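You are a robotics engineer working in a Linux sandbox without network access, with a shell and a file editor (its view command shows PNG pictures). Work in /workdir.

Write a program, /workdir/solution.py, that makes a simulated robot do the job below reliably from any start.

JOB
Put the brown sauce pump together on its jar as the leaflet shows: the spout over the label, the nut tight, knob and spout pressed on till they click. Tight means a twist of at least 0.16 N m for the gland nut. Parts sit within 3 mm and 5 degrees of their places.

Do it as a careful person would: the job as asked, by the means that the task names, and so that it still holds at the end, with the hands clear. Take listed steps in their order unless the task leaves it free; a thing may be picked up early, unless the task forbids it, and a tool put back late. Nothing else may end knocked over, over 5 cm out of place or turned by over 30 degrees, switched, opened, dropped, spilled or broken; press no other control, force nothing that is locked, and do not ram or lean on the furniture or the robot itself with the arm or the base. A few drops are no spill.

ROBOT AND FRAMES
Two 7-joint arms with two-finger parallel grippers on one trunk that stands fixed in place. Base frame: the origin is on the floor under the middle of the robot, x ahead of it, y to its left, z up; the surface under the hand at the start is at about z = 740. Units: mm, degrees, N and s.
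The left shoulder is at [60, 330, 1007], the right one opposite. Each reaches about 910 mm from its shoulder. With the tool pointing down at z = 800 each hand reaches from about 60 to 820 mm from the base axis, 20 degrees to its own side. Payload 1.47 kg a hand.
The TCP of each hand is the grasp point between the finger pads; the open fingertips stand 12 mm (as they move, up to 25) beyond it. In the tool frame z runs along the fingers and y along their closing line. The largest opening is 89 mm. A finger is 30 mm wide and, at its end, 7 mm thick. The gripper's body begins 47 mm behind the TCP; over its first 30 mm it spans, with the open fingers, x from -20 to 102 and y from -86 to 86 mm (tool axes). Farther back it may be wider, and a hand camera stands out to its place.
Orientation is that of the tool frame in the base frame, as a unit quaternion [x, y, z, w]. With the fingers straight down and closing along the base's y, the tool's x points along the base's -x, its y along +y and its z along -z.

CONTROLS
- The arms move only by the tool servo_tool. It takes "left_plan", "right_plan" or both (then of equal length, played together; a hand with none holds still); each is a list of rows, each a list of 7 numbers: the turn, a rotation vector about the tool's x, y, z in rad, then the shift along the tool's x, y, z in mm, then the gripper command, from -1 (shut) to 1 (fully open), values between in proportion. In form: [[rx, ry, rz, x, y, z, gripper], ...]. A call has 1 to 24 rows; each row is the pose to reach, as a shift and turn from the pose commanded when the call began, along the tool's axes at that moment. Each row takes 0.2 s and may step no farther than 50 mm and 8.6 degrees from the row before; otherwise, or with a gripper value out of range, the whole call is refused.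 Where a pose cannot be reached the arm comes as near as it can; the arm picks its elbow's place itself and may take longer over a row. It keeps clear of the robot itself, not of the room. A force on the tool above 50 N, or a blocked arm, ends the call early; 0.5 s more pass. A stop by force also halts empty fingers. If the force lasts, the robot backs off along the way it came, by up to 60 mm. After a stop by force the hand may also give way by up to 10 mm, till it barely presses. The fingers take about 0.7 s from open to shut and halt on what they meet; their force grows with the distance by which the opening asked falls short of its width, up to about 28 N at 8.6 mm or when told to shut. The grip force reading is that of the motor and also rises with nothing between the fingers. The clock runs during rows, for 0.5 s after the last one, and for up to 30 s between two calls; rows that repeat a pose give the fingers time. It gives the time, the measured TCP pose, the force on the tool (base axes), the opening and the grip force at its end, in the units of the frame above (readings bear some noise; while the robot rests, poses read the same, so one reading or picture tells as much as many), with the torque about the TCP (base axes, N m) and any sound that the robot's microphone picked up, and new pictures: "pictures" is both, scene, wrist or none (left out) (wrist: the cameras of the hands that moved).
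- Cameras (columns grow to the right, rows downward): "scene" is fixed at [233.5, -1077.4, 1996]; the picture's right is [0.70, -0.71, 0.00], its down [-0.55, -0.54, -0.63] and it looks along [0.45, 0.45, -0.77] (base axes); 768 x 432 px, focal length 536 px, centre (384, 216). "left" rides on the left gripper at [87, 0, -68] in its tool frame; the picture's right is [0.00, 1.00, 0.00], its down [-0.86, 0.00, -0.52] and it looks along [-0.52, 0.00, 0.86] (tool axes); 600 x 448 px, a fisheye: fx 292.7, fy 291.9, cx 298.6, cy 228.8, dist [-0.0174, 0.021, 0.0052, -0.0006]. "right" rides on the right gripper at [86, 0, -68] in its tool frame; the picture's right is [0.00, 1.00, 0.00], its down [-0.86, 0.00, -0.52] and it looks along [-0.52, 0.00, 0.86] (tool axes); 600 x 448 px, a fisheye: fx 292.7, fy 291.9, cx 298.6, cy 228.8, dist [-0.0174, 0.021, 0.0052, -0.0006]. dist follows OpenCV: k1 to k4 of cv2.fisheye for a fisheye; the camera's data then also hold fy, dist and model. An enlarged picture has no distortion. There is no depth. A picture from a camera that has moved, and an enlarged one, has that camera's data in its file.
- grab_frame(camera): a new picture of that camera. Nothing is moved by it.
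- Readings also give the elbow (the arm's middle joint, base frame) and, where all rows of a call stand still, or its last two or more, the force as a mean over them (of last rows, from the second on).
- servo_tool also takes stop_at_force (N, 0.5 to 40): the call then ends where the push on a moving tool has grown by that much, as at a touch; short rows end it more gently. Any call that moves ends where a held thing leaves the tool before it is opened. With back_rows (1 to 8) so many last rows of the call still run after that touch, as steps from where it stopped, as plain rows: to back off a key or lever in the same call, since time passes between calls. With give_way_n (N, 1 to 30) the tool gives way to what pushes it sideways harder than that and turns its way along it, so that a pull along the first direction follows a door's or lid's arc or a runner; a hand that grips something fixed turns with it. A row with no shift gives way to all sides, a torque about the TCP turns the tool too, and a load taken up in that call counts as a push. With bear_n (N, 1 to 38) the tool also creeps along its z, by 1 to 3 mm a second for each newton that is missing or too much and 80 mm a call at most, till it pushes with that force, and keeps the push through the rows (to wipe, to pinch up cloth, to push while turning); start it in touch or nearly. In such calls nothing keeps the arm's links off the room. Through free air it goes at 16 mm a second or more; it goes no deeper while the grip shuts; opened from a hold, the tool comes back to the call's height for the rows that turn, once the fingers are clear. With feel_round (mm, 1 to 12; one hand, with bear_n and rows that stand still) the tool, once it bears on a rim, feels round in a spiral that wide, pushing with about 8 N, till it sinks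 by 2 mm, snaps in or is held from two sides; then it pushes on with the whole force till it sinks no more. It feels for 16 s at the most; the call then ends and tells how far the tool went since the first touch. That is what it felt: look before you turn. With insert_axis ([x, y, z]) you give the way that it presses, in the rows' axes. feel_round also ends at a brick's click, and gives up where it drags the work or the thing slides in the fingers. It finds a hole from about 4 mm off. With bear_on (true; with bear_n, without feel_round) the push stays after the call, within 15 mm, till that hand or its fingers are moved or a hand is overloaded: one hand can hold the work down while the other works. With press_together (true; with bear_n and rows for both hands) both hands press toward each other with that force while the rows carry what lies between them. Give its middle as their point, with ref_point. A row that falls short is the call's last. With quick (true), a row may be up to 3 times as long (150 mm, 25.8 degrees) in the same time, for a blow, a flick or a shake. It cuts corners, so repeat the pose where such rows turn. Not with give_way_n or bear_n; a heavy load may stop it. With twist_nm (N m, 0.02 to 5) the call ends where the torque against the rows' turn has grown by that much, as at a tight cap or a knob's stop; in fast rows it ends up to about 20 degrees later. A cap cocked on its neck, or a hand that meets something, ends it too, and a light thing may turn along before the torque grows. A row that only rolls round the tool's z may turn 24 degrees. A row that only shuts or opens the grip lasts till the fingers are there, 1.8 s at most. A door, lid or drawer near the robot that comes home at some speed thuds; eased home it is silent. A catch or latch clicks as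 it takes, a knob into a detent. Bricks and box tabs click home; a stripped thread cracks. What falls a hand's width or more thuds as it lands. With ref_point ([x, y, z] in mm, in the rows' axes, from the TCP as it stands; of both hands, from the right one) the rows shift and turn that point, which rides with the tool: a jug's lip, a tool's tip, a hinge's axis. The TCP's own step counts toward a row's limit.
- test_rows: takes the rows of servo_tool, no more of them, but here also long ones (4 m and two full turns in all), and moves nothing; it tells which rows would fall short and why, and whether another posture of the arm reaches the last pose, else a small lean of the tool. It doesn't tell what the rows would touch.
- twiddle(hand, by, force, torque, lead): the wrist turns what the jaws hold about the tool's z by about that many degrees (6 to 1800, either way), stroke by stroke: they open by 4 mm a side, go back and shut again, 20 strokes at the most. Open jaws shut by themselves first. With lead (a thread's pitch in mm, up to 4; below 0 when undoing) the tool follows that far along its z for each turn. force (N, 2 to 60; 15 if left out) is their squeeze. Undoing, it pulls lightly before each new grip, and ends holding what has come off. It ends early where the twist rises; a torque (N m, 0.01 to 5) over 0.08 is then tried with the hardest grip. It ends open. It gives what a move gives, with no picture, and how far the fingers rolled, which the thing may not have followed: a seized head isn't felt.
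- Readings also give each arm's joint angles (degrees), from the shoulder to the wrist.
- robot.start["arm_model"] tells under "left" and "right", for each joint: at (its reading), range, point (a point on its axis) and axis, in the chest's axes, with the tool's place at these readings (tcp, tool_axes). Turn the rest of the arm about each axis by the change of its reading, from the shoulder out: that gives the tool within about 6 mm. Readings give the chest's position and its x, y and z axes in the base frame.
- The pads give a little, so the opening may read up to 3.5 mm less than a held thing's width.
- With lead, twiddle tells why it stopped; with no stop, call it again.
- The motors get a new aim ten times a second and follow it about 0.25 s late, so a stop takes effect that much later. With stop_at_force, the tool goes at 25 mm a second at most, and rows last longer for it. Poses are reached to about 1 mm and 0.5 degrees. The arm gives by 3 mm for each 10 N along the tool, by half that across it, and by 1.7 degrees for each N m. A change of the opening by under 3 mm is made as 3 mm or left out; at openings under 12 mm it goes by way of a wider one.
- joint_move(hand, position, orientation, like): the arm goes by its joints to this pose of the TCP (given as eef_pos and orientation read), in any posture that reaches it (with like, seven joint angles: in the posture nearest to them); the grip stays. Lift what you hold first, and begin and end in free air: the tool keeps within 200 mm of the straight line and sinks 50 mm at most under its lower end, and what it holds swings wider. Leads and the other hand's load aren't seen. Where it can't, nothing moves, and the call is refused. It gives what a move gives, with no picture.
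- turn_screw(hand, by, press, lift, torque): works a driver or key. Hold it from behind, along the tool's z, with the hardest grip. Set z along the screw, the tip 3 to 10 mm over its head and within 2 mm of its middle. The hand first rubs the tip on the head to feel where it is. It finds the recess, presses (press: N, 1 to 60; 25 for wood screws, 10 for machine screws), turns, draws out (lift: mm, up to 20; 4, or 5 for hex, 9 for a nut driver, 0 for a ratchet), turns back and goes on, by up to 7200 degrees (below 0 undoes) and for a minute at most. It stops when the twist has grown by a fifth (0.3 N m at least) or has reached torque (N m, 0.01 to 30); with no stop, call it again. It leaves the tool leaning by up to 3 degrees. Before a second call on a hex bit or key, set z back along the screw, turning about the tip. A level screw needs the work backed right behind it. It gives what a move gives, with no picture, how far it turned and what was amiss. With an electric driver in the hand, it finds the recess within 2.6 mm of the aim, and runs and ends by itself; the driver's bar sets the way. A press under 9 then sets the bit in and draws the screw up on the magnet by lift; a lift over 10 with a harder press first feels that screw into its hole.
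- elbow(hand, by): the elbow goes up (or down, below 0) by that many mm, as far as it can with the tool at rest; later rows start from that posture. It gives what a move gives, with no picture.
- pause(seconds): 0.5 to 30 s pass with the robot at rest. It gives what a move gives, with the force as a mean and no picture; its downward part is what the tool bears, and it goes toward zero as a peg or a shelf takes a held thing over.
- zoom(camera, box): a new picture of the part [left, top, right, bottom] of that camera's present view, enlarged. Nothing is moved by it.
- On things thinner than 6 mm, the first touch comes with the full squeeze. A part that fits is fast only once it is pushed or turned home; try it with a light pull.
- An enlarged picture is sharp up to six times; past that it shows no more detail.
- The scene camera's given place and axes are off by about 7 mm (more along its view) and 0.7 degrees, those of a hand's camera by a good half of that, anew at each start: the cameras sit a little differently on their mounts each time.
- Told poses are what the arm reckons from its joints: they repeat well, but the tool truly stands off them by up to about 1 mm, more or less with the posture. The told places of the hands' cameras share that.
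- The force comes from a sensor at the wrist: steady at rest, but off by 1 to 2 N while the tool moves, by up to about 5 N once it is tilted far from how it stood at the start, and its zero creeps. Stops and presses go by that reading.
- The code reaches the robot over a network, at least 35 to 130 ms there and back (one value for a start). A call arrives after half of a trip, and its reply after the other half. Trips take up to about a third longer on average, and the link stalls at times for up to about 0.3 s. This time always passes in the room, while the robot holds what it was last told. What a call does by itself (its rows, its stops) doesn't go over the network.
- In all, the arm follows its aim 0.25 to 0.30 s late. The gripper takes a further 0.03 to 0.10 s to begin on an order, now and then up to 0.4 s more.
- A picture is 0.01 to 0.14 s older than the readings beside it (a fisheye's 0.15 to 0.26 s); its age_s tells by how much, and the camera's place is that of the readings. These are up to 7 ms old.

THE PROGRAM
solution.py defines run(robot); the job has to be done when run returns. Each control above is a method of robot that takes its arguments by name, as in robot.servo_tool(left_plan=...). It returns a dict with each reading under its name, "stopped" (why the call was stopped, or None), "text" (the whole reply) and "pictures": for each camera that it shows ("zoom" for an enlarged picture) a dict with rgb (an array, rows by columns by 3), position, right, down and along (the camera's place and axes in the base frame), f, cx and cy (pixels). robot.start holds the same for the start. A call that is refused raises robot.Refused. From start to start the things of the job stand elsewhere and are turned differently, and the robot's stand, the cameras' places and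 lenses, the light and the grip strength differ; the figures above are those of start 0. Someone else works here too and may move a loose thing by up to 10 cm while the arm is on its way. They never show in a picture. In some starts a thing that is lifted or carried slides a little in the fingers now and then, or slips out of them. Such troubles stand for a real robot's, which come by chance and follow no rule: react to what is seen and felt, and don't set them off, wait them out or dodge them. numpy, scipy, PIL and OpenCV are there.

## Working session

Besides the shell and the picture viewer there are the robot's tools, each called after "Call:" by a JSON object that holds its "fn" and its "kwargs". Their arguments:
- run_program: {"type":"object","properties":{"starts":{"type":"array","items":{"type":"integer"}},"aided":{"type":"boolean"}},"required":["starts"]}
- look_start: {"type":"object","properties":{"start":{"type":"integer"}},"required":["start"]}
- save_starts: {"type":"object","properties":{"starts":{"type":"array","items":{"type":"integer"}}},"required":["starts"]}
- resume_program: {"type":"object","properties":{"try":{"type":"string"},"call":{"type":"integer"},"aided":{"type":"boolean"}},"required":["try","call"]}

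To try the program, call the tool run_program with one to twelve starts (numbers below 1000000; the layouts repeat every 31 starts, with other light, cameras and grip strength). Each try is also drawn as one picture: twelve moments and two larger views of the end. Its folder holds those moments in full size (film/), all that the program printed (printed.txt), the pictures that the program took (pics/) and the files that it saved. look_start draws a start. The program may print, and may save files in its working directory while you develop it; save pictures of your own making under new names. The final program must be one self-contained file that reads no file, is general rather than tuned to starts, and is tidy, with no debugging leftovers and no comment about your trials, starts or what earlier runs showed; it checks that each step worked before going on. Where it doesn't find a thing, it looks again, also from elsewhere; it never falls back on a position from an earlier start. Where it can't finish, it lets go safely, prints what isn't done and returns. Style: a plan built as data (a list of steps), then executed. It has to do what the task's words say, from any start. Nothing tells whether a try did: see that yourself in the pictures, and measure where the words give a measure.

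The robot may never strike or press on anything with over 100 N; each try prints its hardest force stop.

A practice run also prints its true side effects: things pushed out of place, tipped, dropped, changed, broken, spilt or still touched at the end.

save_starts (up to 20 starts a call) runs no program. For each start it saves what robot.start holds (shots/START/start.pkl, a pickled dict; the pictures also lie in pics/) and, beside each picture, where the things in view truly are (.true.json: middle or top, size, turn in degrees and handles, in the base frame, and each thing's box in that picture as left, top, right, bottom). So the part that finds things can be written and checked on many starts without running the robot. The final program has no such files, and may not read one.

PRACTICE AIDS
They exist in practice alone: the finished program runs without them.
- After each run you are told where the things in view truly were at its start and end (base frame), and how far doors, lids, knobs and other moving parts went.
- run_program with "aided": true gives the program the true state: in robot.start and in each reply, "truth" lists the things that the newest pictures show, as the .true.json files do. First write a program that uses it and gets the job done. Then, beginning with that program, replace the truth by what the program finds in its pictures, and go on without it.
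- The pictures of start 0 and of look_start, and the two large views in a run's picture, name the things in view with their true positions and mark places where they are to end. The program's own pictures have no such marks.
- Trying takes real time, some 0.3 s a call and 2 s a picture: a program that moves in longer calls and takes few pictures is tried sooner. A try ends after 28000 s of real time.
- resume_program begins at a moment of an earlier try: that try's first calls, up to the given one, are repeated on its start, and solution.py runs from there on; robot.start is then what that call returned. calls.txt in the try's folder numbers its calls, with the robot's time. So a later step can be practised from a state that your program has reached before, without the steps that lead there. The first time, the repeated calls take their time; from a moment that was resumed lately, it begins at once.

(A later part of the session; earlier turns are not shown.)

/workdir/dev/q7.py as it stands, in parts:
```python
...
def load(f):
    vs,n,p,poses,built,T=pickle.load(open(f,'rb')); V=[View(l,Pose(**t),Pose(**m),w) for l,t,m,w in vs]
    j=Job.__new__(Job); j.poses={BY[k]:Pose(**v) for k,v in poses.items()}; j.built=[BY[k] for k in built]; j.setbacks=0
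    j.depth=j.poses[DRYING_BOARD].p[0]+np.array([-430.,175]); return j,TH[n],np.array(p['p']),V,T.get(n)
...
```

```bash
cd /workdir && . dev/show.sh; type show | head -8; show 060_start129 955 1007 230; echo; show 060_start132 825 877 260; echo; show 060_start134 1075 1149 230
```

```text
show is a function
show () 
{ 
    awk -v a=$2 -v b=$3 -F'#' '/^\[/{split($2,q,"]"); on=(q[1]>=a && q[1]<=b)} on' runs/$1/log.txt | grep -v "^\[.*servo_tool {} .*|  \['stops so far[^']*'\]$" | cut -c1-${4:-260}
}
[2191 #956]    examine v120 spout at [346.  20. 847.] -> OK [344.4  19.7 847.3] tilt 96 sup 0.69 n 946 TRUE [344.0, 20.0, 846.0] tilt 96 23s
[2191 #956]    side_grip left yaw 101 hold [-7.   0.  27.4] lean -21 -> -21
[2226 #959]      . touch [375.6, 17.9, 910.9] F [0.3, 0.4, -0.8] 
[2226 #959] !! SETBACK the hand met something above the spout
[2230 #962] == press the spout in
[2236 #965]    sweep drying board 120 0.5s [('0.60', [667.0, 175.0, 740.0], -72)] TRUE [668.0, 175.0] z[740.0, 768.0] yaw -71.0 tilt 0
[2236 #965]    v121 see_board drying sup 1.00 n 324 p [667.1 174.2 740. ] yaw -71.6 d [-0.4 -0.5  0. ] [0. 0. 0.] TRUE [668.0, 175.0] z[740.0, 768.0] yaw -71.0 tilt 0
[2244 #969]    sweep peg board 120 0.5s [('0.62', [671.0, -273.0, 740.0], -83)] TRUE [671.0, -274.0] z[740.0, 782.0] yaw -84.0 tilt 0
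[2244 #969]    v122 see_board peg sup 1.00 n 324 p [ 671.1 -273.5  740. ] yaw -83.5 d [ 0.2 -0.2  0. ] [ 0.  0. -0.] TRUE [671.0, -274.0] z[740.0, 782.0] yaw -84.0 tilt 0
[2249 #972]    v123 recognise lid sup 0.80 n 249 p [396.6  38.3 827.6] yaw -89.2 d [-0.2  1.1 -0. ] [0. 0. 1.] TRUE [397.0, 38.0] z[827.0, 855.0] yaw -90.0 tilt 0
[2249 #972]    v123 recognise lid sup 0.80 n 249 p [396.6  38.3 827.6] yaw -89.2 d [ 1.3 -3.4 -0.1] [ 0.  0. -5.] TRUE [397.0, 38.0] z[827.0, 855.0] yaw -90.0 tilt 0
[2262 #984]    examine v124 spout at [345.  20. 847.] -> OK [348.   22.5 847.2] tilt 96 sup 0.71 n 946 TRUE [348.0, 23.0, 846.0] tilt 96 37s
[2262 #984]    side_grip right yaw -80 hold [11.  -0.  27.4] lean 7 -> 7
[2298 #986]      . touch [379.7, 22.3, 954.3] F [0.7, -0.2, 1.4] 
[2298 #986] !! SETBACK the hand met something above the spout
[2298 #987]   WORLD spout [344.0, 20.0] z[833.0, 860.0] yaw 101.0 tilt 96 -> [348.0, 23.0] z[833.0, 860.0] yaw 100.0 tilt 96
[2302 #989] == press the spout in
[2311 #993]    sweep drying board 120 0.6s [('0.60', [667.0, 174.0, 740.0], -72)] TRUE [668.0, 175.0] z[740.0, 768.0] yaw -71.0 tilt 0
[2311 #993]    v125 see_board drying sup 0.98 n 324 p [667.3 174.2 740. ] yaw -71.5 d [ 0.3 -0.   0. ] [0.  0.  0.1] TRUE [668.0, 175.0] z[740.0, 768.0] yaw -71.0 tilt 0
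[2319 #997]    sweep peg board 120 0.6s [('0.63', [671.0, -273.0, 740.0], -84)] TRUE [671.0, -274.0] z[740.0, 782.0] yaw -84.0 tilt 0
[2319 #997]    v126 see_board peg sup 1.00 n 324 p [ 671.3 -273.6  740. ] yaw -83.6 d [ 0.2 -0.2  0. ] [ 0.   0.  -0.1] TRUE [671.0, -274.0] z[740.0, 782.0] yaw -84.0 tilt 0
[2328 #1001]    v127 recognise lid sup 0.81 n 248 p [396.5  38.  827.6] yaw -89.2 d [-0.  -0.3  0. ] [ 0.  0. -0.] TRUE [397.0, 38.0] z[827.0, 855.0] yaw -90.0 tilt 0
[2328 #1001]    v127 recognise lid sup 0.49 n 265 p [396.4  35.5 825.2] yaw -92.7 d [ 1.3  1.7 -2.4] [0.  0.  2.5] TRUE [397.0, 38.0] z[827.0, 855.0] yaw -90.0 tilt 0

[1889 #829]    examine v110 spout at [476.   6. 846.] -> none [468.8  20.8 748.4] tilt 96 sup 0.21 n 511 TRUE [164.0, -71.0, 748.0] tilt 96 27s
[1921 #831]      . joint_move {'hand': 'right', 'position': [380.0, -400.0, 1050.0]} p [380.1, -399.9, 1049.3] F [-2.7, -0.1, 0.4] Tz 0.0 w 88.9 |  []
[1936 #843]    examine v111 spout at [498. 368. 768.] -> none [497.8 366.6 759.7] tilt 87 sup 0.19 n 960 TRUE [164.0, -71.0, 748.0] tilt 96 25s
[1982 #856]    examine v112 spout at [302.  70. 748.] -> none [325.4  52.1 843.1] tilt 90 sup 0.17 n 503 TRUE [165.0, -72.0, 748.0] tilt 96 24s
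[2012 #858]      . joint_move {'hand': 'left', 'position': [380.0, 400.0, 1050.0]} p [379.6, 400.1, 1050.3] F [-0.3, 0.2, -0.9] Tz 0.01 w 88.9 |  []
[2027 #870]    examine v113 spout at [327. -20. 846.] -> none [344.3  -2.2 750.8] tilt 96 sup 0.26 n 187 TRUE [165.0, -72.0, 748.0] tilt 96 26s

[2688 #1075]    v131 recognise lid sup 0.82 n 249 p [395.7  36.  828.1] yaw -89.2 d [ 0.5 -0.2 -0.1] [ 0.  0. -0.] TRUE [396.0, 36.0] z[827.0, 855.0] yaw -89.0 tilt 0
[2688 #1075]    v131 recognise lid sup 0.46 n 249 p [395.5  34.5 827.7] yaw -91.3 d [ 0.4  4.3 -0.6] [0.  0.  5.9] TRUE [396.0, 36.0] z[827.0, 855.0] yaw -89.0 tilt 0
[2702 #1087]    sweep spout 15 0.7s [('0.19', [352.0, 33.0, 849.0], -90), ('0.17', [348.0, 37.0, 859.0], -89)] TRUE [241.0, -336.0] z[-5.0, 22.0] yaw -40.0 tilt 96
[2702 #1087]    sweep spout 15 0.8s [('0.13', [297.0, 40.0, 835.0], -90), ('0.13', [355.0, 43.0, 841.0], -83)] TRUE [241.0, -336.0] z[-5.0, 22.0] yaw -40.0 tilt 96
[2702 #1087]    sweep spout 15 1.2s [('0.21', [331.0, 40.0, 934.0], 6), ('0.20', [334.0, 39.0, 924.0], 6)] TRUE [241.0, -336.0] z[-5.0, 22.0] yaw -40.0 tilt 96
[2702 #1087]    sweep spout 15 0.8s [('0.15', [334.0, -12.0, 843.0], -97), ('0.15', [337.0, 86.0, 859.0], -84)] TRUE [241.0, -336.0] z[-5.0, 22.0] yaw -40.0 tilt 96
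[2702 #1087]    examine v132 spout at [324.  31. 880.] -> none [347.4  50.9 839. ] tilt 91 sup 0.18 n 814 TRUE [241.0, -336.0, 8.0] tilt 96 64s
[2737 #1090]    leads spout eye [ 252.   64. 1122.] 0.06[306.  27. 748.] 0.05[301.  50. 848.] 0.03[317.  50. 748.]TRUE [241.0, -336.0, 8.0] tilt 96
[2757 #1094]    leads spout eye [ 303.   82. 1124.] 0.05[302.  12. 748.] 0.04[329.  54. 860.] 0.03[392.  70. 748.] 0.03[392.  70. 748.]TRUE [241.0, -336.0, 8.0] tilt 96
[2777 #1098]    leads spout eye [ 311.  -78. 1121.] 0.04[329.  69. 860.] 0.03[415. -34. 748.] 0.03[494.  31. 748.]TRUE [241.0, -336.0, 8.0] tilt 96
[2797 #1102]    leads spout eye [ 524.  121. 1123.] 0.03[724.  -7. 748.] 0.02[725.  -5. 748.] 0.02[734. 198. 748.] 0.02[576. 284. 748.] 0.02[611. 273. 748.]TRUE [241.0, -336.0, 8.0] tilt 96
[2818 #1106]    leads spout eye [ 545. -108. 1121.] 0.08[470.  29. 748.] 0.02[729.  -9. 748.] 0.02[ 685. -316.  748.] 0.02[728. -10. 748.] 0.02[ 684. -318.  748.]TRUE [241.0, -336.0, 8.0] tilt 96
[2836 #1110]    leads spout eye [ 282.  310. 1123.] 0.04[302.  67. 748.] 0.03[439.  75. 748.] 0.02[304. 273. 748.] 0.02[441.  63. 748.]TRUE [241.0, -336.0, 8.0] tilt 96
[2852 #1114]    leads spout eye [ 287. -299. 1122.] 0.05[ 308. -368.  748.] 0.03[ 458. -528.  748.]TRUE [241.0, -336.0, 8.0] tilt 96
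[2870 #1118]    leads spout eye [ 547.  350. 1124.] 0.06[597. 361. 768.] 0.02[634. 435. 748.] 0.02[638. 432. 748.] 0.02[793. 503. 748.] 0.02[730. 197. 748.]TRUE [241.0, -336.0, 8.0] tilt 96
[2890 #1122]    leads spout eye [ 548. -303. 1121.] 0.02[ 652. -291.  748.] 0.02[ 777. -249.  748.] 0.02[ 508. -107.  748.] 0.02[ 566. -207.  748.] 0.02[ 532. -440.  748.]TRUE [241.0, -336.0, 8.0] tilt 96
[2919 #1134]    examine v142 spout at [470.  29. 748.] -> none [464.7  22.9 749.1] tilt 95 sup 0.29 n 382 TRUE [241.0, -336.0, 8.0] tilt 96 43s
[2964 #1146]    sweep spout 15 0.6s [('0.16', [367.0, 34.0, 856.0], -93), ('0.13', [371.0, 45.0, 857.0], -91)] TRUE [241.0, -336.0] z[-5.0, 22.0] yaw -40.0 tilt 96
[2964 #1146]    sweep spout 15 0.8s [('0.21', [356.0, 40.0, 864.0], -99), ('0.18', [357.0, 46.0, 864.0], -99)] TRUE [241.0, -336.0] z[-5.0, 22.0] yaw -40.0 tilt 96
[2964 #1146]    sweep spout 15 1.3s [('0.21', [352.0, 52.0, 911.0], -71), ('0.20', [324.0, 25.0, 923.0], 173)] TRUE [241.0, -336.0] z[-5.0, 22.0] yaw -40.0 tilt 96
[2964 #1146]    examine v143 spout at [306.  27. 748.] -> none [314.9  37.8 875.4] tilt 168 sup 0.32 n 500 TRUE [241.0, -336.0, 8.0] tilt 96 51s
[3000 #1148]      . joint_move {'hand': 'right', 'position': [380.0, -400.0, 1050.0]} p [380.1, -399.3, 1049.4] F [-0.6, -1.2, 1.2] Tz -0.05 w 88.3 |  []
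```

```bash
cd /workdir && . dev/show.sh; show 060_start129 566 584 230; echo; show 060_start129 880 897 200; echo; show 060_start132 516 534 330; echo; show 060_start134 573 613 200
```

```text
[961 #568]    open_to 0 -> w 17.6 sq 28.2 p [ 758.7 -166.2  790.7] F [ 0.5 -0.6  0. ]
[961 #568]    close_on right spout w 17.6 yaw -38 lean 21 reach 55 err [-0.2 -0.3  0.2] F [ 0.5 -0.6  0. ]
[980 #574]    v72 see_held spout sup 0.82 n 187 p [-32.8   0.1  33. ] yaw 0.3 d [ 0.4 -0.2  0.4] [0.  0.7 0.1] TRUE [293.0, 36.0] z[921.0, 999.0] yaw -88.0 tilt 1
[980 #574]    v72 see_held spout sup 0.82 n 187 p [-33.1  -0.2  33.4] yaw 0.5 d [-1.6 -0.5 -2. ] [ 6.  -4.4 -1.5] TRUE [293.0, 36.0] z[921.0, 999.0] yaw -88.0 tilt 1
[990 #576]    sweep lid 20 0.1s [] TRUE [395.0, 37.0] z[827.0, 855.0] yaw -89.0 tilt 0
[1001 #580]    v73 recognise lid sup 0.68 n 249 p [394.9  37.4 827. ] yaw -88.4 d [ 0.1  0.2 -0.8] [ 0.   0.  -0.3] TRUE [395.0, 37.0] z[827.0, 855.0] yaw -89.0 tilt 0
[1001 #580]    v73 recognise lid sup 0.34 n 306 p [394.1  42.9 827.8] yaw -80.0 d [ 0.8 -0.3  0. ] [0.  0.  0.1] TRUE [395.0, 37.0] z[827.0, 855.0] yaw -89.0 tilt 0
[1002 #582]    v74 see_built lid sup 0.91 n 152 p [394.8  37.4 826.9] yaw -88.4 d [-0.2 -0.1 -0. ] [0. 0. 0.] TRUE [395.0, 37.0] z[827.0, 855.0] yaw -89.0 tilt 0
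[1006 #583]      . servo_tool {} p [390.6, 23.5, 966.8] F [0.8, -1.0, 0.4] Tz -0.02 w 0.0 | stopped in row 12 (right hand): the held thing left the tool; the commanded pose is now the measured one []
[1006 #583] !! SETBACK the spout has slipped out of the fingers
[1006 #584]   WORLD spout [743.0, -194.0] z[755.0, 782.0] yaw 142.0 tilt 96 -> [357.0, 26.0] z[831.0, 899.0] yaw 161.0 tilt 134

[1980 #882]    open_to 0 -> w 17.6 sq 27.8 p [ 386.5 -199.7  770.4] F [1.2 0.2 0.3]
[1980 #882]    close_on right spout w 17.6 yaw -33 lean 21 reach 411 err [ 0.4 -0.5 -0.1] F [1.2 0.2 0.3]
[1996 #887]    v110 see_held spout sup 0.81 n 187 p [-33.4  -0.2  32.8] yaw 0.4 d [-0.3 -0.6  0.3] [-0.   0.5  0.6] TRUE [295.0, 35.0] z[921.0, 1000.0] yaw -89.0 tilt 1
[1996 #887]    v110 see_held spout sup 0.81 n 186 p [-33.1  -0.1  32.8] yaw 0.4 d [-1.6 -0.4 -2.5] [ 5.1 -4.  -1.3] TRUE [295.0, 35.0] z[921.0, 1000.0] yaw -89.0 tilt 1
[2005 #889]    sweep lid 20 0.1s [] TRUE [396.0, 37.0] z[827.0, 855.0] yaw -89.0 tilt 0
[2016 #893]    v111 recognise lid sup 0.67 n 249 p [395.3  37.6 826.9] yaw -88.6 d [ 0.   0.3 -0.8] [ 0.   0.  -0.3] TRUE [396.0, 37.0] z[827.0, 855.0] yaw -89.0 tilt 0
[2016 #893]    v111 recognise lid sup 0.33 n 309 p [394.6  43.1 827.7] yaw -80.1 d [ 0.8 -0.2  0.1] [0.  0.  0.2] TRUE [396.0, 37.0] z[827.0, 855.0] yaw -89.0 tilt 0
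[2017 #895]    v112 see_built lid sup 0.93 n 151 p [394.8  37.3 826.9] yaw -88.6 d [-0.5 -0.3 -0. ] [0. 0. 0.] TRUE [396.0, 37.0] z[827.0, 855.0] yaw -89.0 tilt 0
[2021 #896]      . servo_tool {} p [388.7, 22.2, 963.4] F [1.2, 0.0, 0.7] Tz 0.07 w 0.0 | stopped in row 13 (right hand): the held thing left the tool; the commanded pose is now the measured one []
[2021 #896] !! SETBACK the spout has slipped out of the fingers
[2021 #897]   WORLD spout [357.0, 26.0] z[831.0, 899.0] yaw 161.0 tilt 134 -> [344.0, 20.0] z[833.0, 860.0] yaw 101.0 tilt 96

[829 #518]    open_to 0 -> w 17.7 sq 27.7 p [576.9 -18.7 770.5] F [ 0.   0.2 -0.5]
[829 #518]    close_on left spout w 17.7 yaw 61 lean 21 reach 83 err [ 0.1  0.3 -0. ] F [ 0.   0.2 -0.5]
[846 #523]    v68 see_held spout sup 0.73 n 186 p [-33.6  -0.1  32.5] yaw 179.7 d [-0.2 -0.4  0.6] [0. 1. 0.] TRUE [293.0, 34.0] z[918.0, 996.0] yaw -91.0 tilt 1
[846 #523]    v68 see_held spout sup 0.89 n 189 p [-35.3   0.4  33.7] yaw 179.1 d [-1.9  0.   1.8] [ 5.5  0.3 -2.1] TRUE [293.0, 34.0] z[918.0, 996.0] yaw -91.0 tilt 1
[846 #523]    v68 see_held spout sup 0.90 n 189 p [-35.3   0.4  33.8] yaw 179.1 d [-1.9  0.1  1.8] [-0.3  0.4 -0.6] TRUE [293.0, 34.0] z[918.0, 996.0] yaw -91.0 tilt 1
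[846 #523]    v68 see_held spout sup 0.91 n 187 p [-35.3   0.4  33.8] yaw 179.1 d [-3.5  0.1 -1. ] [-6.  -4.5  1.2] TRUE [293.0, 34.0] z[918.0, 996.0] yaw -91.0 tilt 1
[856 #525]    sweep lid 20 0.1s [] TRUE [395.0, 34.0] z[827.0, 855.0] yaw -91.0 tilt 0
[866 #529]    v69 recognise lid sup 0.79 n 251 p [395.2  34.4 826.6] yaw -90.4 d [ 0.3 -0.2 -0.2] [0.  0.  0.2] TRUE [395.0, 34.0] z[827.0, 855.0] yaw -91.0 tilt 0
[866 #529]    v69 recognise lid sup 0.30 n 277 p [394.7  29.8 827.7] yaw -97.4 d [-0.2  1.1  0.9] [0.  0.  1.2] TRUE [395.0, 34.0] z[827.0, 855.0] yaw -91.0 tilt 0
[868 #531]    v70 see_built lid sup 0.97 n 150 p [395.1  34.2 826.6] yaw -90.4 d [-0.  -0.2 -0. ] [0. 0. 0.] TRUE [395.0, 34.0] z[827.0, 855.0] yaw -91.0 tilt 0
[876 #533]      . servo_tool {} p [355.0, 57.7, 918.3] F [-0.3, -0.1, -0.6] Tz 0.04 w 0.0 | stopped in row 6 (left hand): the held thing left the tool; the commanded pose is now the measured one ['heard: thud']
[876 #533] !! SETBACK the spout has slipped out of the fingers
[876 #534]   WORLD spout [552.0, 1.0] z[735.0, 762.0] yaw 61.0 tilt 96 -> [159.0, -65.0] z[734.0, 768.0] yaw 117.0 tilt 99

[1079 #575]    open_to 0 -> w 17.6 sq 27.5 p [622.5  91.9 770.1] F [ 0.3 -0.8 -0.7]
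[1079 #575]    close_on left spout w 17.6 yaw 32 lean 21 reach 156 err [ 0.   0.3 -0.4] F [ 0.3 -0.8 -0.7]
[1096 #580]    v74 see_held spout sup 0.85 n 185 p [-33.3   0.1  32.4] yaw 179.6 d [0.1 0.4 0.3] [ 0.   0.5 -0.5] TRUE [294.0, 34.0] z[922.0, 1000.0] yaw -89.0 tilt 1
[1096 #580]    v74 see_held spout sup 0.86 n 186 p [-33.4   0.2  32.5] yaw 179.5 d [-0.   0.5  0.5] [-0.1  0.5 -0.6] TRUE [294.0, 34.0] z[922.0, 1000.0] yaw -89.0 tilt 1
[1104 #582]    sweep lid 20 0.1s [] TRUE [396.0, 36.0] z[827.0, 855.0] yaw -89.0 tilt 0
[1115 #586]    v75 recognise lid sup 0.81 n 250 p [395.5  36.5 827. ] yaw -89.4 d [ 0.1  0.7 -1.4] [ 0.   0.  -0.2] TRUE [396.0, 36.0] z[827.0, 855.0] yaw -89.0 tilt 0
[1115 #586]    v75 recognise lid sup 0.40 n 258 p [395.2  40.1 828.6] yaw -84.5 d [-0.2 -1.6  0.2] [ 0.   0.  -1.3] TRUE [396.0, 36.0] z[827.0, 855.0] yaw -89.0 tilt 0
[1117 #588]    v76 see_built lid sup 0.92 n 152 p [395.6  36.4 827. ] yaw -89.4 d [ 0.  -0.1 -0. ] [0. 0. 0.] TRUE [396.0, 36.0] z[827.0, 855.0] yaw -89.0 tilt 0
[1134 #599]      . touch [355.3, 58.4, 886.4] F [0.3, -0.5, -1.0] 
[1134 #599]    enter probe [0.1 0.2 0. ] mouth [355.6  36.  850.8] foot [355.7  36.  845.8] F [ 0.3 -0.5 -1. ]
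[1135 #600]      . touch [355.1, 58.4, 885.6] F [0.3, -0.6, -0.3] 
[1146 #610]    press_home False F [-3.4 -4.3 31.6] foot [355.7  28.7 842.3]
[1146 #610]    let_go foot [355.7  28.7 842.3] F [-3.4 -4.3 31.6]
[1147 #611]      . servo_tool {} p [352.5, 57.2, 867.5] F [0.3, -0.7, -0.6] Tz -0.03 w 27.6 |  ['heard: thud']
[1147 #611]    open_to 28 -> w 27.6 sq 0.1 p [352.5  57.2 867.5] F [ 0.3 -0.7 -0.6]
[1148 #612]      . servo_tool {} p [351.3, 95.9, 878.5] F [0.4, -0.7, -0.5] Tz -0.06 w 27.6 |  ['heard: thud']
[1148 #612] !! SETBACK the spout has not clicked
[1148 #613]   WORLD spout [752.0, -136.0] z[755.0, 782.0] yaw 32.0 tilt 96 -> [241.0, -336.0] z[-5.0, 22.0] yaw -40.0 tilt 96
```

```bash
cd /workdir && . dev/show.sh; show 060_start130 838 850 420; ls runs/060_start134/pics | sed -n '1,3p'; ls runs/060_start134/pics | wc -l; ls runs/060_start134/ | grep -E "v07[3-7]"; sed -n '578,590p' runs/060_start134/calls.txt; grep -cE "zoom|grab_frame" <(head -582 runs/060_start134/calls.txt)
```

```text
[1792 #840]    open_to 0 -> w 9.9 sq 21.9 p [ 401.9 -178.8  767.6] F [0.2 0.5 1.3]
[1792 #840]    close_on right spout w 9.9 yaw -120 lean 0 reach 347 err [-0.   0.3  0.7] F [0.2 0.5 1.3]
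[1804 #843]      . servo_tool {} p [546.9, 64.2, 924.5] F [0.2, 0.6, 0.7] Tz -0.01 w 9.9 |  ['right hand out of reach, approached as far as the arm can: row 2 (row 2: joint 1 at its end (1 is at the shoulder); short by 9.0 mm and 1.0 degrees)']
[1804 #843] !! SETBACK the right arm does not reach that far
[1804 #844]   WORLD spout [382.0, -154.0] z[735.0, 762.0] yaw 62.0 tilt 96 -> [535.0, 92.0] z[889.0, 919.0] yaw -2.0 tilt 94
[1810 #847]      . servo_tool {} p [546.9, 64.1, 924.5] F [0.2, 0.8, 0.7] Tz -0.01 w 9.9 |  ['right hand out of reach, approached as far as the arm can: row 2 (row 2: joint 1 at its end (1 is at the shoulder); short by 9.0 mm and 1.0 degrees)']
[1810 #847] == press the spout in
[1811 #848]      . servo_tool {} p [547.7, 63.2, 930.7] F [0.1, 0.6, 0.7] Tz -0.01 w 9.9 |  ['right hand out of reach, approached as far as the arm can: row 2 (row 2: joint 1 at its end (1 is at the shoulder); short by 6.0 mm and 0.0 degrees)']
[1811 #848] !! SETBACK the right arm does not reach that far
[1811 #849]   WORLD spout [535.0, 92.0] z[889.0, 919.0] yaw -2.0 tilt 94 -> [536.0, 91.0] z[896.0, 925.0] yaw -2.0 tilt 94
000_left.json
000_left.png
000_right.json
1354
v073_spout_examine.jpg
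v074_spout_see_held.jpg
v075_lid_recognise.jpg
v076_lid_see_built.jpg
v077_drying_see_board.jpg
578 1094.7 s servo_tool
579 1095.8 s pause
580 1096.0 s zoom
581 1104.5 s pause
582 1104.6 s zoom
583 1110.1 s servo_tool
584 1114.1 s servo_tool
585 1115.3 s pause
586 1115.4 s zoom
587 1116.9 s pause
588 1117.0 s zoom
589 1122.6 s servo_tool
590 1124.5 s servo_tool
115
```

```bash
cd /workdir && ls runs/060_start134/pics | grep -E "png" | sed -n '114,124p'; cat dev/mont.py
```

```text
1270_zoom.png
1273_zoom.png
1276_zoom.png
1279_zoom.png
1282_zoom.png
1285_zoom.png
1288_zoom.png
1292_zoom.png
1295_zoom.png
1298_zoom.png
1301_zoom.png
import sys,glob
from PIL import Image, ImageDraw
# usage: mont.py out cols width files...
out,cols,w=sys.argv[1],int(sys.argv[2]),int(sys.argv[3]); fs=sys.argv[4:]
ims=[Image.open(f).convert('RGB') for f in fs]
h=max(int(i.height*w/i.width) for i in ims)
rows=(len(ims)+cols-1)//cols
M=Image.new('RGB',(cols*w,rows*h))
for k,(i,f) in enumerate(zip(ims,fs)):
    i=i.resize((w,int(i.height*w/i.width)),Image.LANCZOS); ImageDraw.Draw(i).text((3,3),f.split('/')[-1][:-4],fill=(255,0,255))
    M.paste(i,((k%cols)*w,(k//cols)*h))
M.save(out)
```

```bash
cd /workdir && d=runs/060_start134; python3 dev/mont.py /tmp/m.png 4 400 $d/pics/580_zoom.png $d/pics/582_zoom.png $d/v075_lid_recognise.jpg $d/v076_lid_see_built.jpg
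```

```text
Traceback (most recent call last):
  File "/workdir/dev/mont.py", line 5, in <module>
    ims=[Image.open(f).convert('RGB') for f in fs]
         ~~~~~~~~~~^^^
FileNotFoundError: [Errno 2] No such file or directory: 'runs/060_start134/pics/580_zoom.png'
```

View /tmp/m.png

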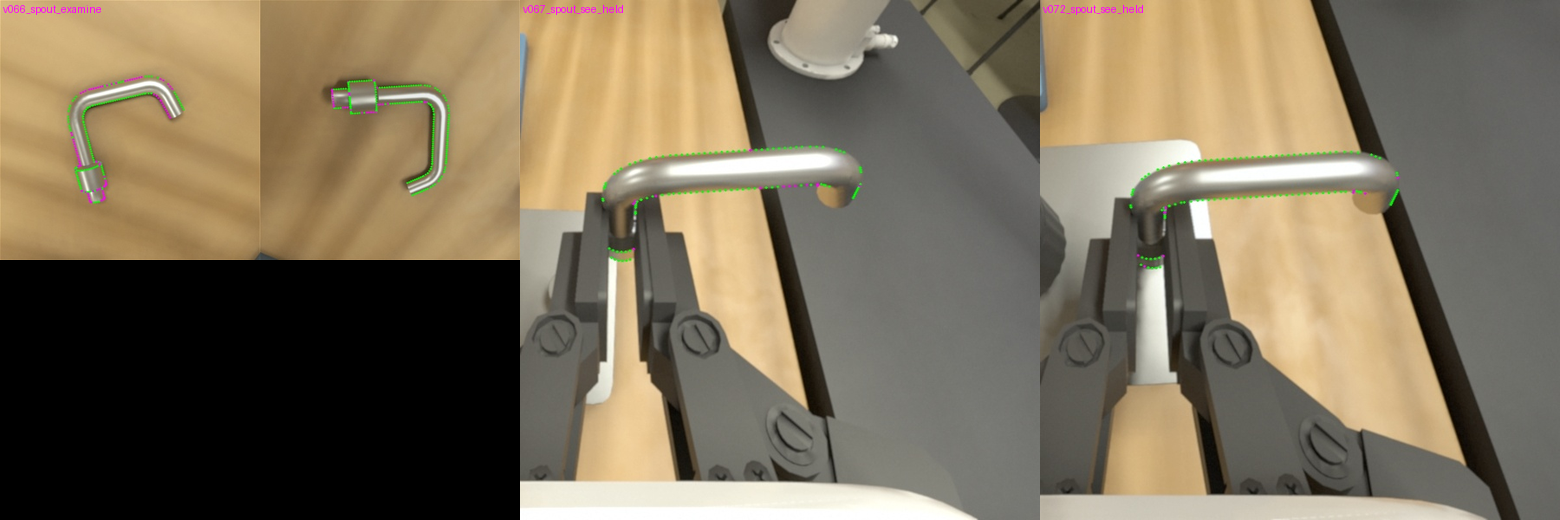

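```bash
cd /workdir && d=runs/060_start134; ls $d/pics | grep png | sort -n | awk -F_ '$1>=560 && $1<=600' | tr '\n' ' '; ls $d/pics | grep png | sort -n | sed -n '112,122p' | tr '\n' ' '
```

```text
561_zoom.png 564_zoom.png 567_zoom.png 591_left.png 595_right.png 598_zoom.png 598_zoom.png 602_zoom.png 605_zoom.png 608_zoom.png 611_zoom.png 628_zoom.png 630_zoom.png 634_zoom.png 636_zoom.png 662_scene.png 668_left.png 
```

```bash
cd /workdir && d=runs/060_start134; python3 dev/mont.py /tmp/m.png 4 400 $d/pics/628_zoom.png $d/pics/630_zoom.png $d/v075_lid_recognise.jpg $d/v076_lid_see_built.jpg && echo ok
```

```text
ok
```

View /tmp/m.png

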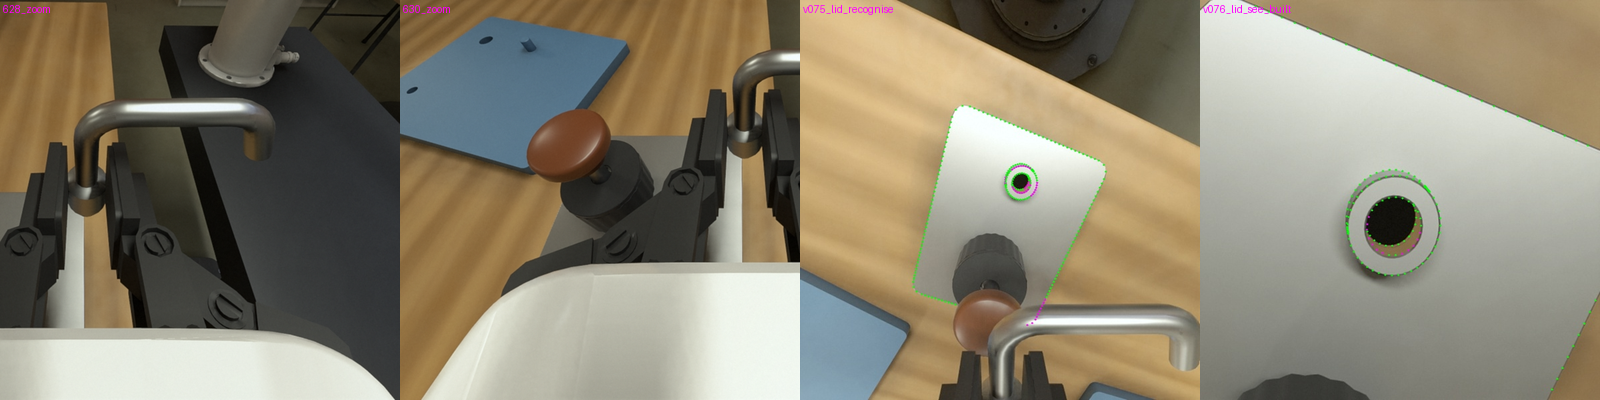

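```bash
cd /workdir && python3 - <<'E'
import pickle
s=pickle.load(open('shots/0/start.pkl','rb'))
for h in('left','right'):
    m=s['arm_model'][h]
    print(h,[ (j['at'],j['range']) for j in (m['joints'] if 'joints' in m else m)] if isinstance(m,(dict,list)) else m)
E
grep -h "out of reach" runs/0[3-6]*/log.txt | sed -E 's/.*p \[([^]]*)\].*(left|right) hand out of reach[^(]*\(row [0-9]+: ([^;]*);.*/\2 \1 \3/' | cut -c1-100 | sort | uniq -c | sort -rn | head -30; cat dev/lib.py | head -40; cat dev/q13.py
```

```text
      2 right 549.7, 62.3, 935.7 joint 1 at its end (1 is at the shoulder)
      1 right 660.3, -41.9, 990.2 the arm is stretched
      1 right 658.7, -43.1, 989.9 the arm is stretched
      1 right 658.1, -46.0, 990.4 the arm is stretched
      1 right 602.6, 98.5, 1000.2 the arm is stretched
      1 right 551.0, 62.3, 935.9 joint 1 at its end (1 is at the shoulder)
      1 right 549.4, 62.5, 935.7 joint 1 at its end (1 is at the shoulder)
      1 right 548.4, 62.8, 936.1 joint 1 at its end (1 is at the shoulder)
      1 right 548.3, 62.9, 936.2 joint 1 at its end (1 is at the shoulder)
      1 right 547.8, 63.1, 935.0 joint 1 at its end (1 is at the shoulder)
      1 right 547.8, 63.1, 934.9 joint 1 at its end (1 is at the shoulder)
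      1 right 547.7, 63.2, 930.7 joint 1 at its end (1 is at the shoulder)
      1 right 546.9, 64.2, 924.5 joint 1 at its end (1 is at the shoulder)
      1 right 546.9, 64.1, 924.5 joint 1 at its end (1 is at the shoulder)
      1 right 197.3, -318.7, 969.0 the arm would meet the robot's body
      1 right 196.4, -324.0, 978.9 the arm would meet the robot's body
      1 left 683.6, 63.3, 937.6 joint 1 at its end (1 is at the shoulder)
      1 left 488.9, 111.1, 937.8 the arm would meet the other arm
      1 left 487.4, 111.9, 937.7 the arm would meet the other arm
      1 left 360.8, -172.4, 992.4 the arm would meet the other arm
      1 left 358.9, -171.9, 990.9 the arm would meet the other arm
      1 left 349.5, -148.8, 992.5 the arm would meet the other arm
      1 left 349.1, -147.9, 994.3 the arm would meet the other arm
      1 left 336.4, -175.8, 992.7 the arm would meet the other arm
      1 left 335.0, -179.0, 990.7 the arm would meet the other arm
      1 left 334.2, -178.9, 990.8 the arm would meet the other arm
      1 left 219.0, 315.8, 931.6 the arm would meet the robot's body
      1 left 218.7, 315.7, 931.2 the arm would meet the robot's body
      1 left 217.6, 345.5, 927.9 the arm would meet the robot's body
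      1 left 215.6, 346.7, 910.0 the arm would meet the robot's body
import pickle,glob,time,sys
for f in ('a_vision','c_things','dbg'): exec(open(f'/workdir/dev/{f}.py').read())
np.set_printoptions(suppress=True,precision=2,linewidth=170)
def kept(f,m):
    lens,tool,w=pickle.load(open(f,'rb'))[:3]; return View(lens,Pose(**tool),m,w)
def tp(T,n):
    t=T[n]; return upright([*t['centre'][:2],t['foot_top_z'][0]],t['yaw'])
ALL=[JAR,LID,SEAL,BARREL,BALL,SPRING,PLUNGER,GUIDE,NUT,KNOB,SPOUT,PEG_BOARD,DRYING_BOARD]
TH=dict(zip('jar lid seal barrel ball spring plunger guide nut knob spout peg drying'.split(),ALL))
def loadv(f):
    vs,n,start,screens,T=pickle.load(open(f,'rb'))
    return [View(l,Pose(**t),Pose(**m),w) for l,t,m,w in vs],n,Pose(**start),[(TH[k].shapes,Pose(**p)) for k,p in screens],T
import json,os
def zoom_of(run,call,hand,width):
    """the View of a zoom call, in the tool's frame"""
    d=f'/workdir/runs/{run}/'; zs=[int(l.split()[0]) for l in open(d+'calls.txt') if 'zoom' in l]
    f=sorted(glob.glob(d+'pics/*_zoom.png'),key=lambda f:int(os.path.basename(f).split('_')[0]))[zs.index(call)]
    lens=json.load(open(f[:-3]+'json')); lens['rgb']=cv2.imread(f)[:,:,::-1].copy()
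    m=pickle.load(open(d+'state03.pkl','rb'))['mounts'][hand=='right']
    return View(lens,Pose(),Pose(**m),width)
"""offline identify on saved examine views: q13.py glob..."""
for f in ('a_vision','b_hand','c_things','d_job','dbg'): exec(open(f'/workdir/dev/{f}.py').read())
import pickle,glob,time,sys
np.set_printoptions(suppress=True,precision=1,linewidth=170)
ALL=[JAR,LID,SEAL,BARREL,BALL,SPRING,PLUNGER,GUIDE,NUT,KNOB,SPOUT,PEG_BOARD,DRYING_BOARD]
TH=dict(zip('jar lid seal barrel ball spring plunger guide nut knob spout peg drying'.split(),ALL)); by={t.name:t for t in ALL}
for g in sys.argv[1:]:
  for f in sorted(glob.glob('/workdir/runs/'+g)):
    vs,n,pt,poses,built,T=pickle.load(open(f,'rb')); views=[View(l,Pose(**t),Pose(**m),w) for l,t,m,w in vs]
    j=Job.__new__(Job); j.poses={by[k]:Pose(**p) for k,p in poses.items()}; j.built=[by[k] for k in built]; j.setbacks=0; j.astray={}; part=TH[n]
    exp=[j.poses[part],j.seat(part),*(j.place(*g) for g in FITTINGS[part].gates)]
    t=time.time(); r=j.identify(part,np.array(pt['p']),views,exp); tt=T.get(n)
    near=tt and apart(tt['centre'],pt['p'])<25
    if r or near: print(f[14:-4],'at',np.round(pt['p']),'->',f'{r(part.middle)} tilt {r.tilt:.0f}' if r else None,'TRUE',tt and (tt['centre'],tt['tilt']),'%.0fs'%(time.time()-t),'' if r and tt and apart(r(part.middle),tt['centre'])<4 and abs(r.tilt-tt['tilt'])<8 else '<<<<<',flush=True)Traceback (most recent call last):
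  File "<stdin>", line 5, in <module>
TypeError: string indices must be integers, not 'str'
```

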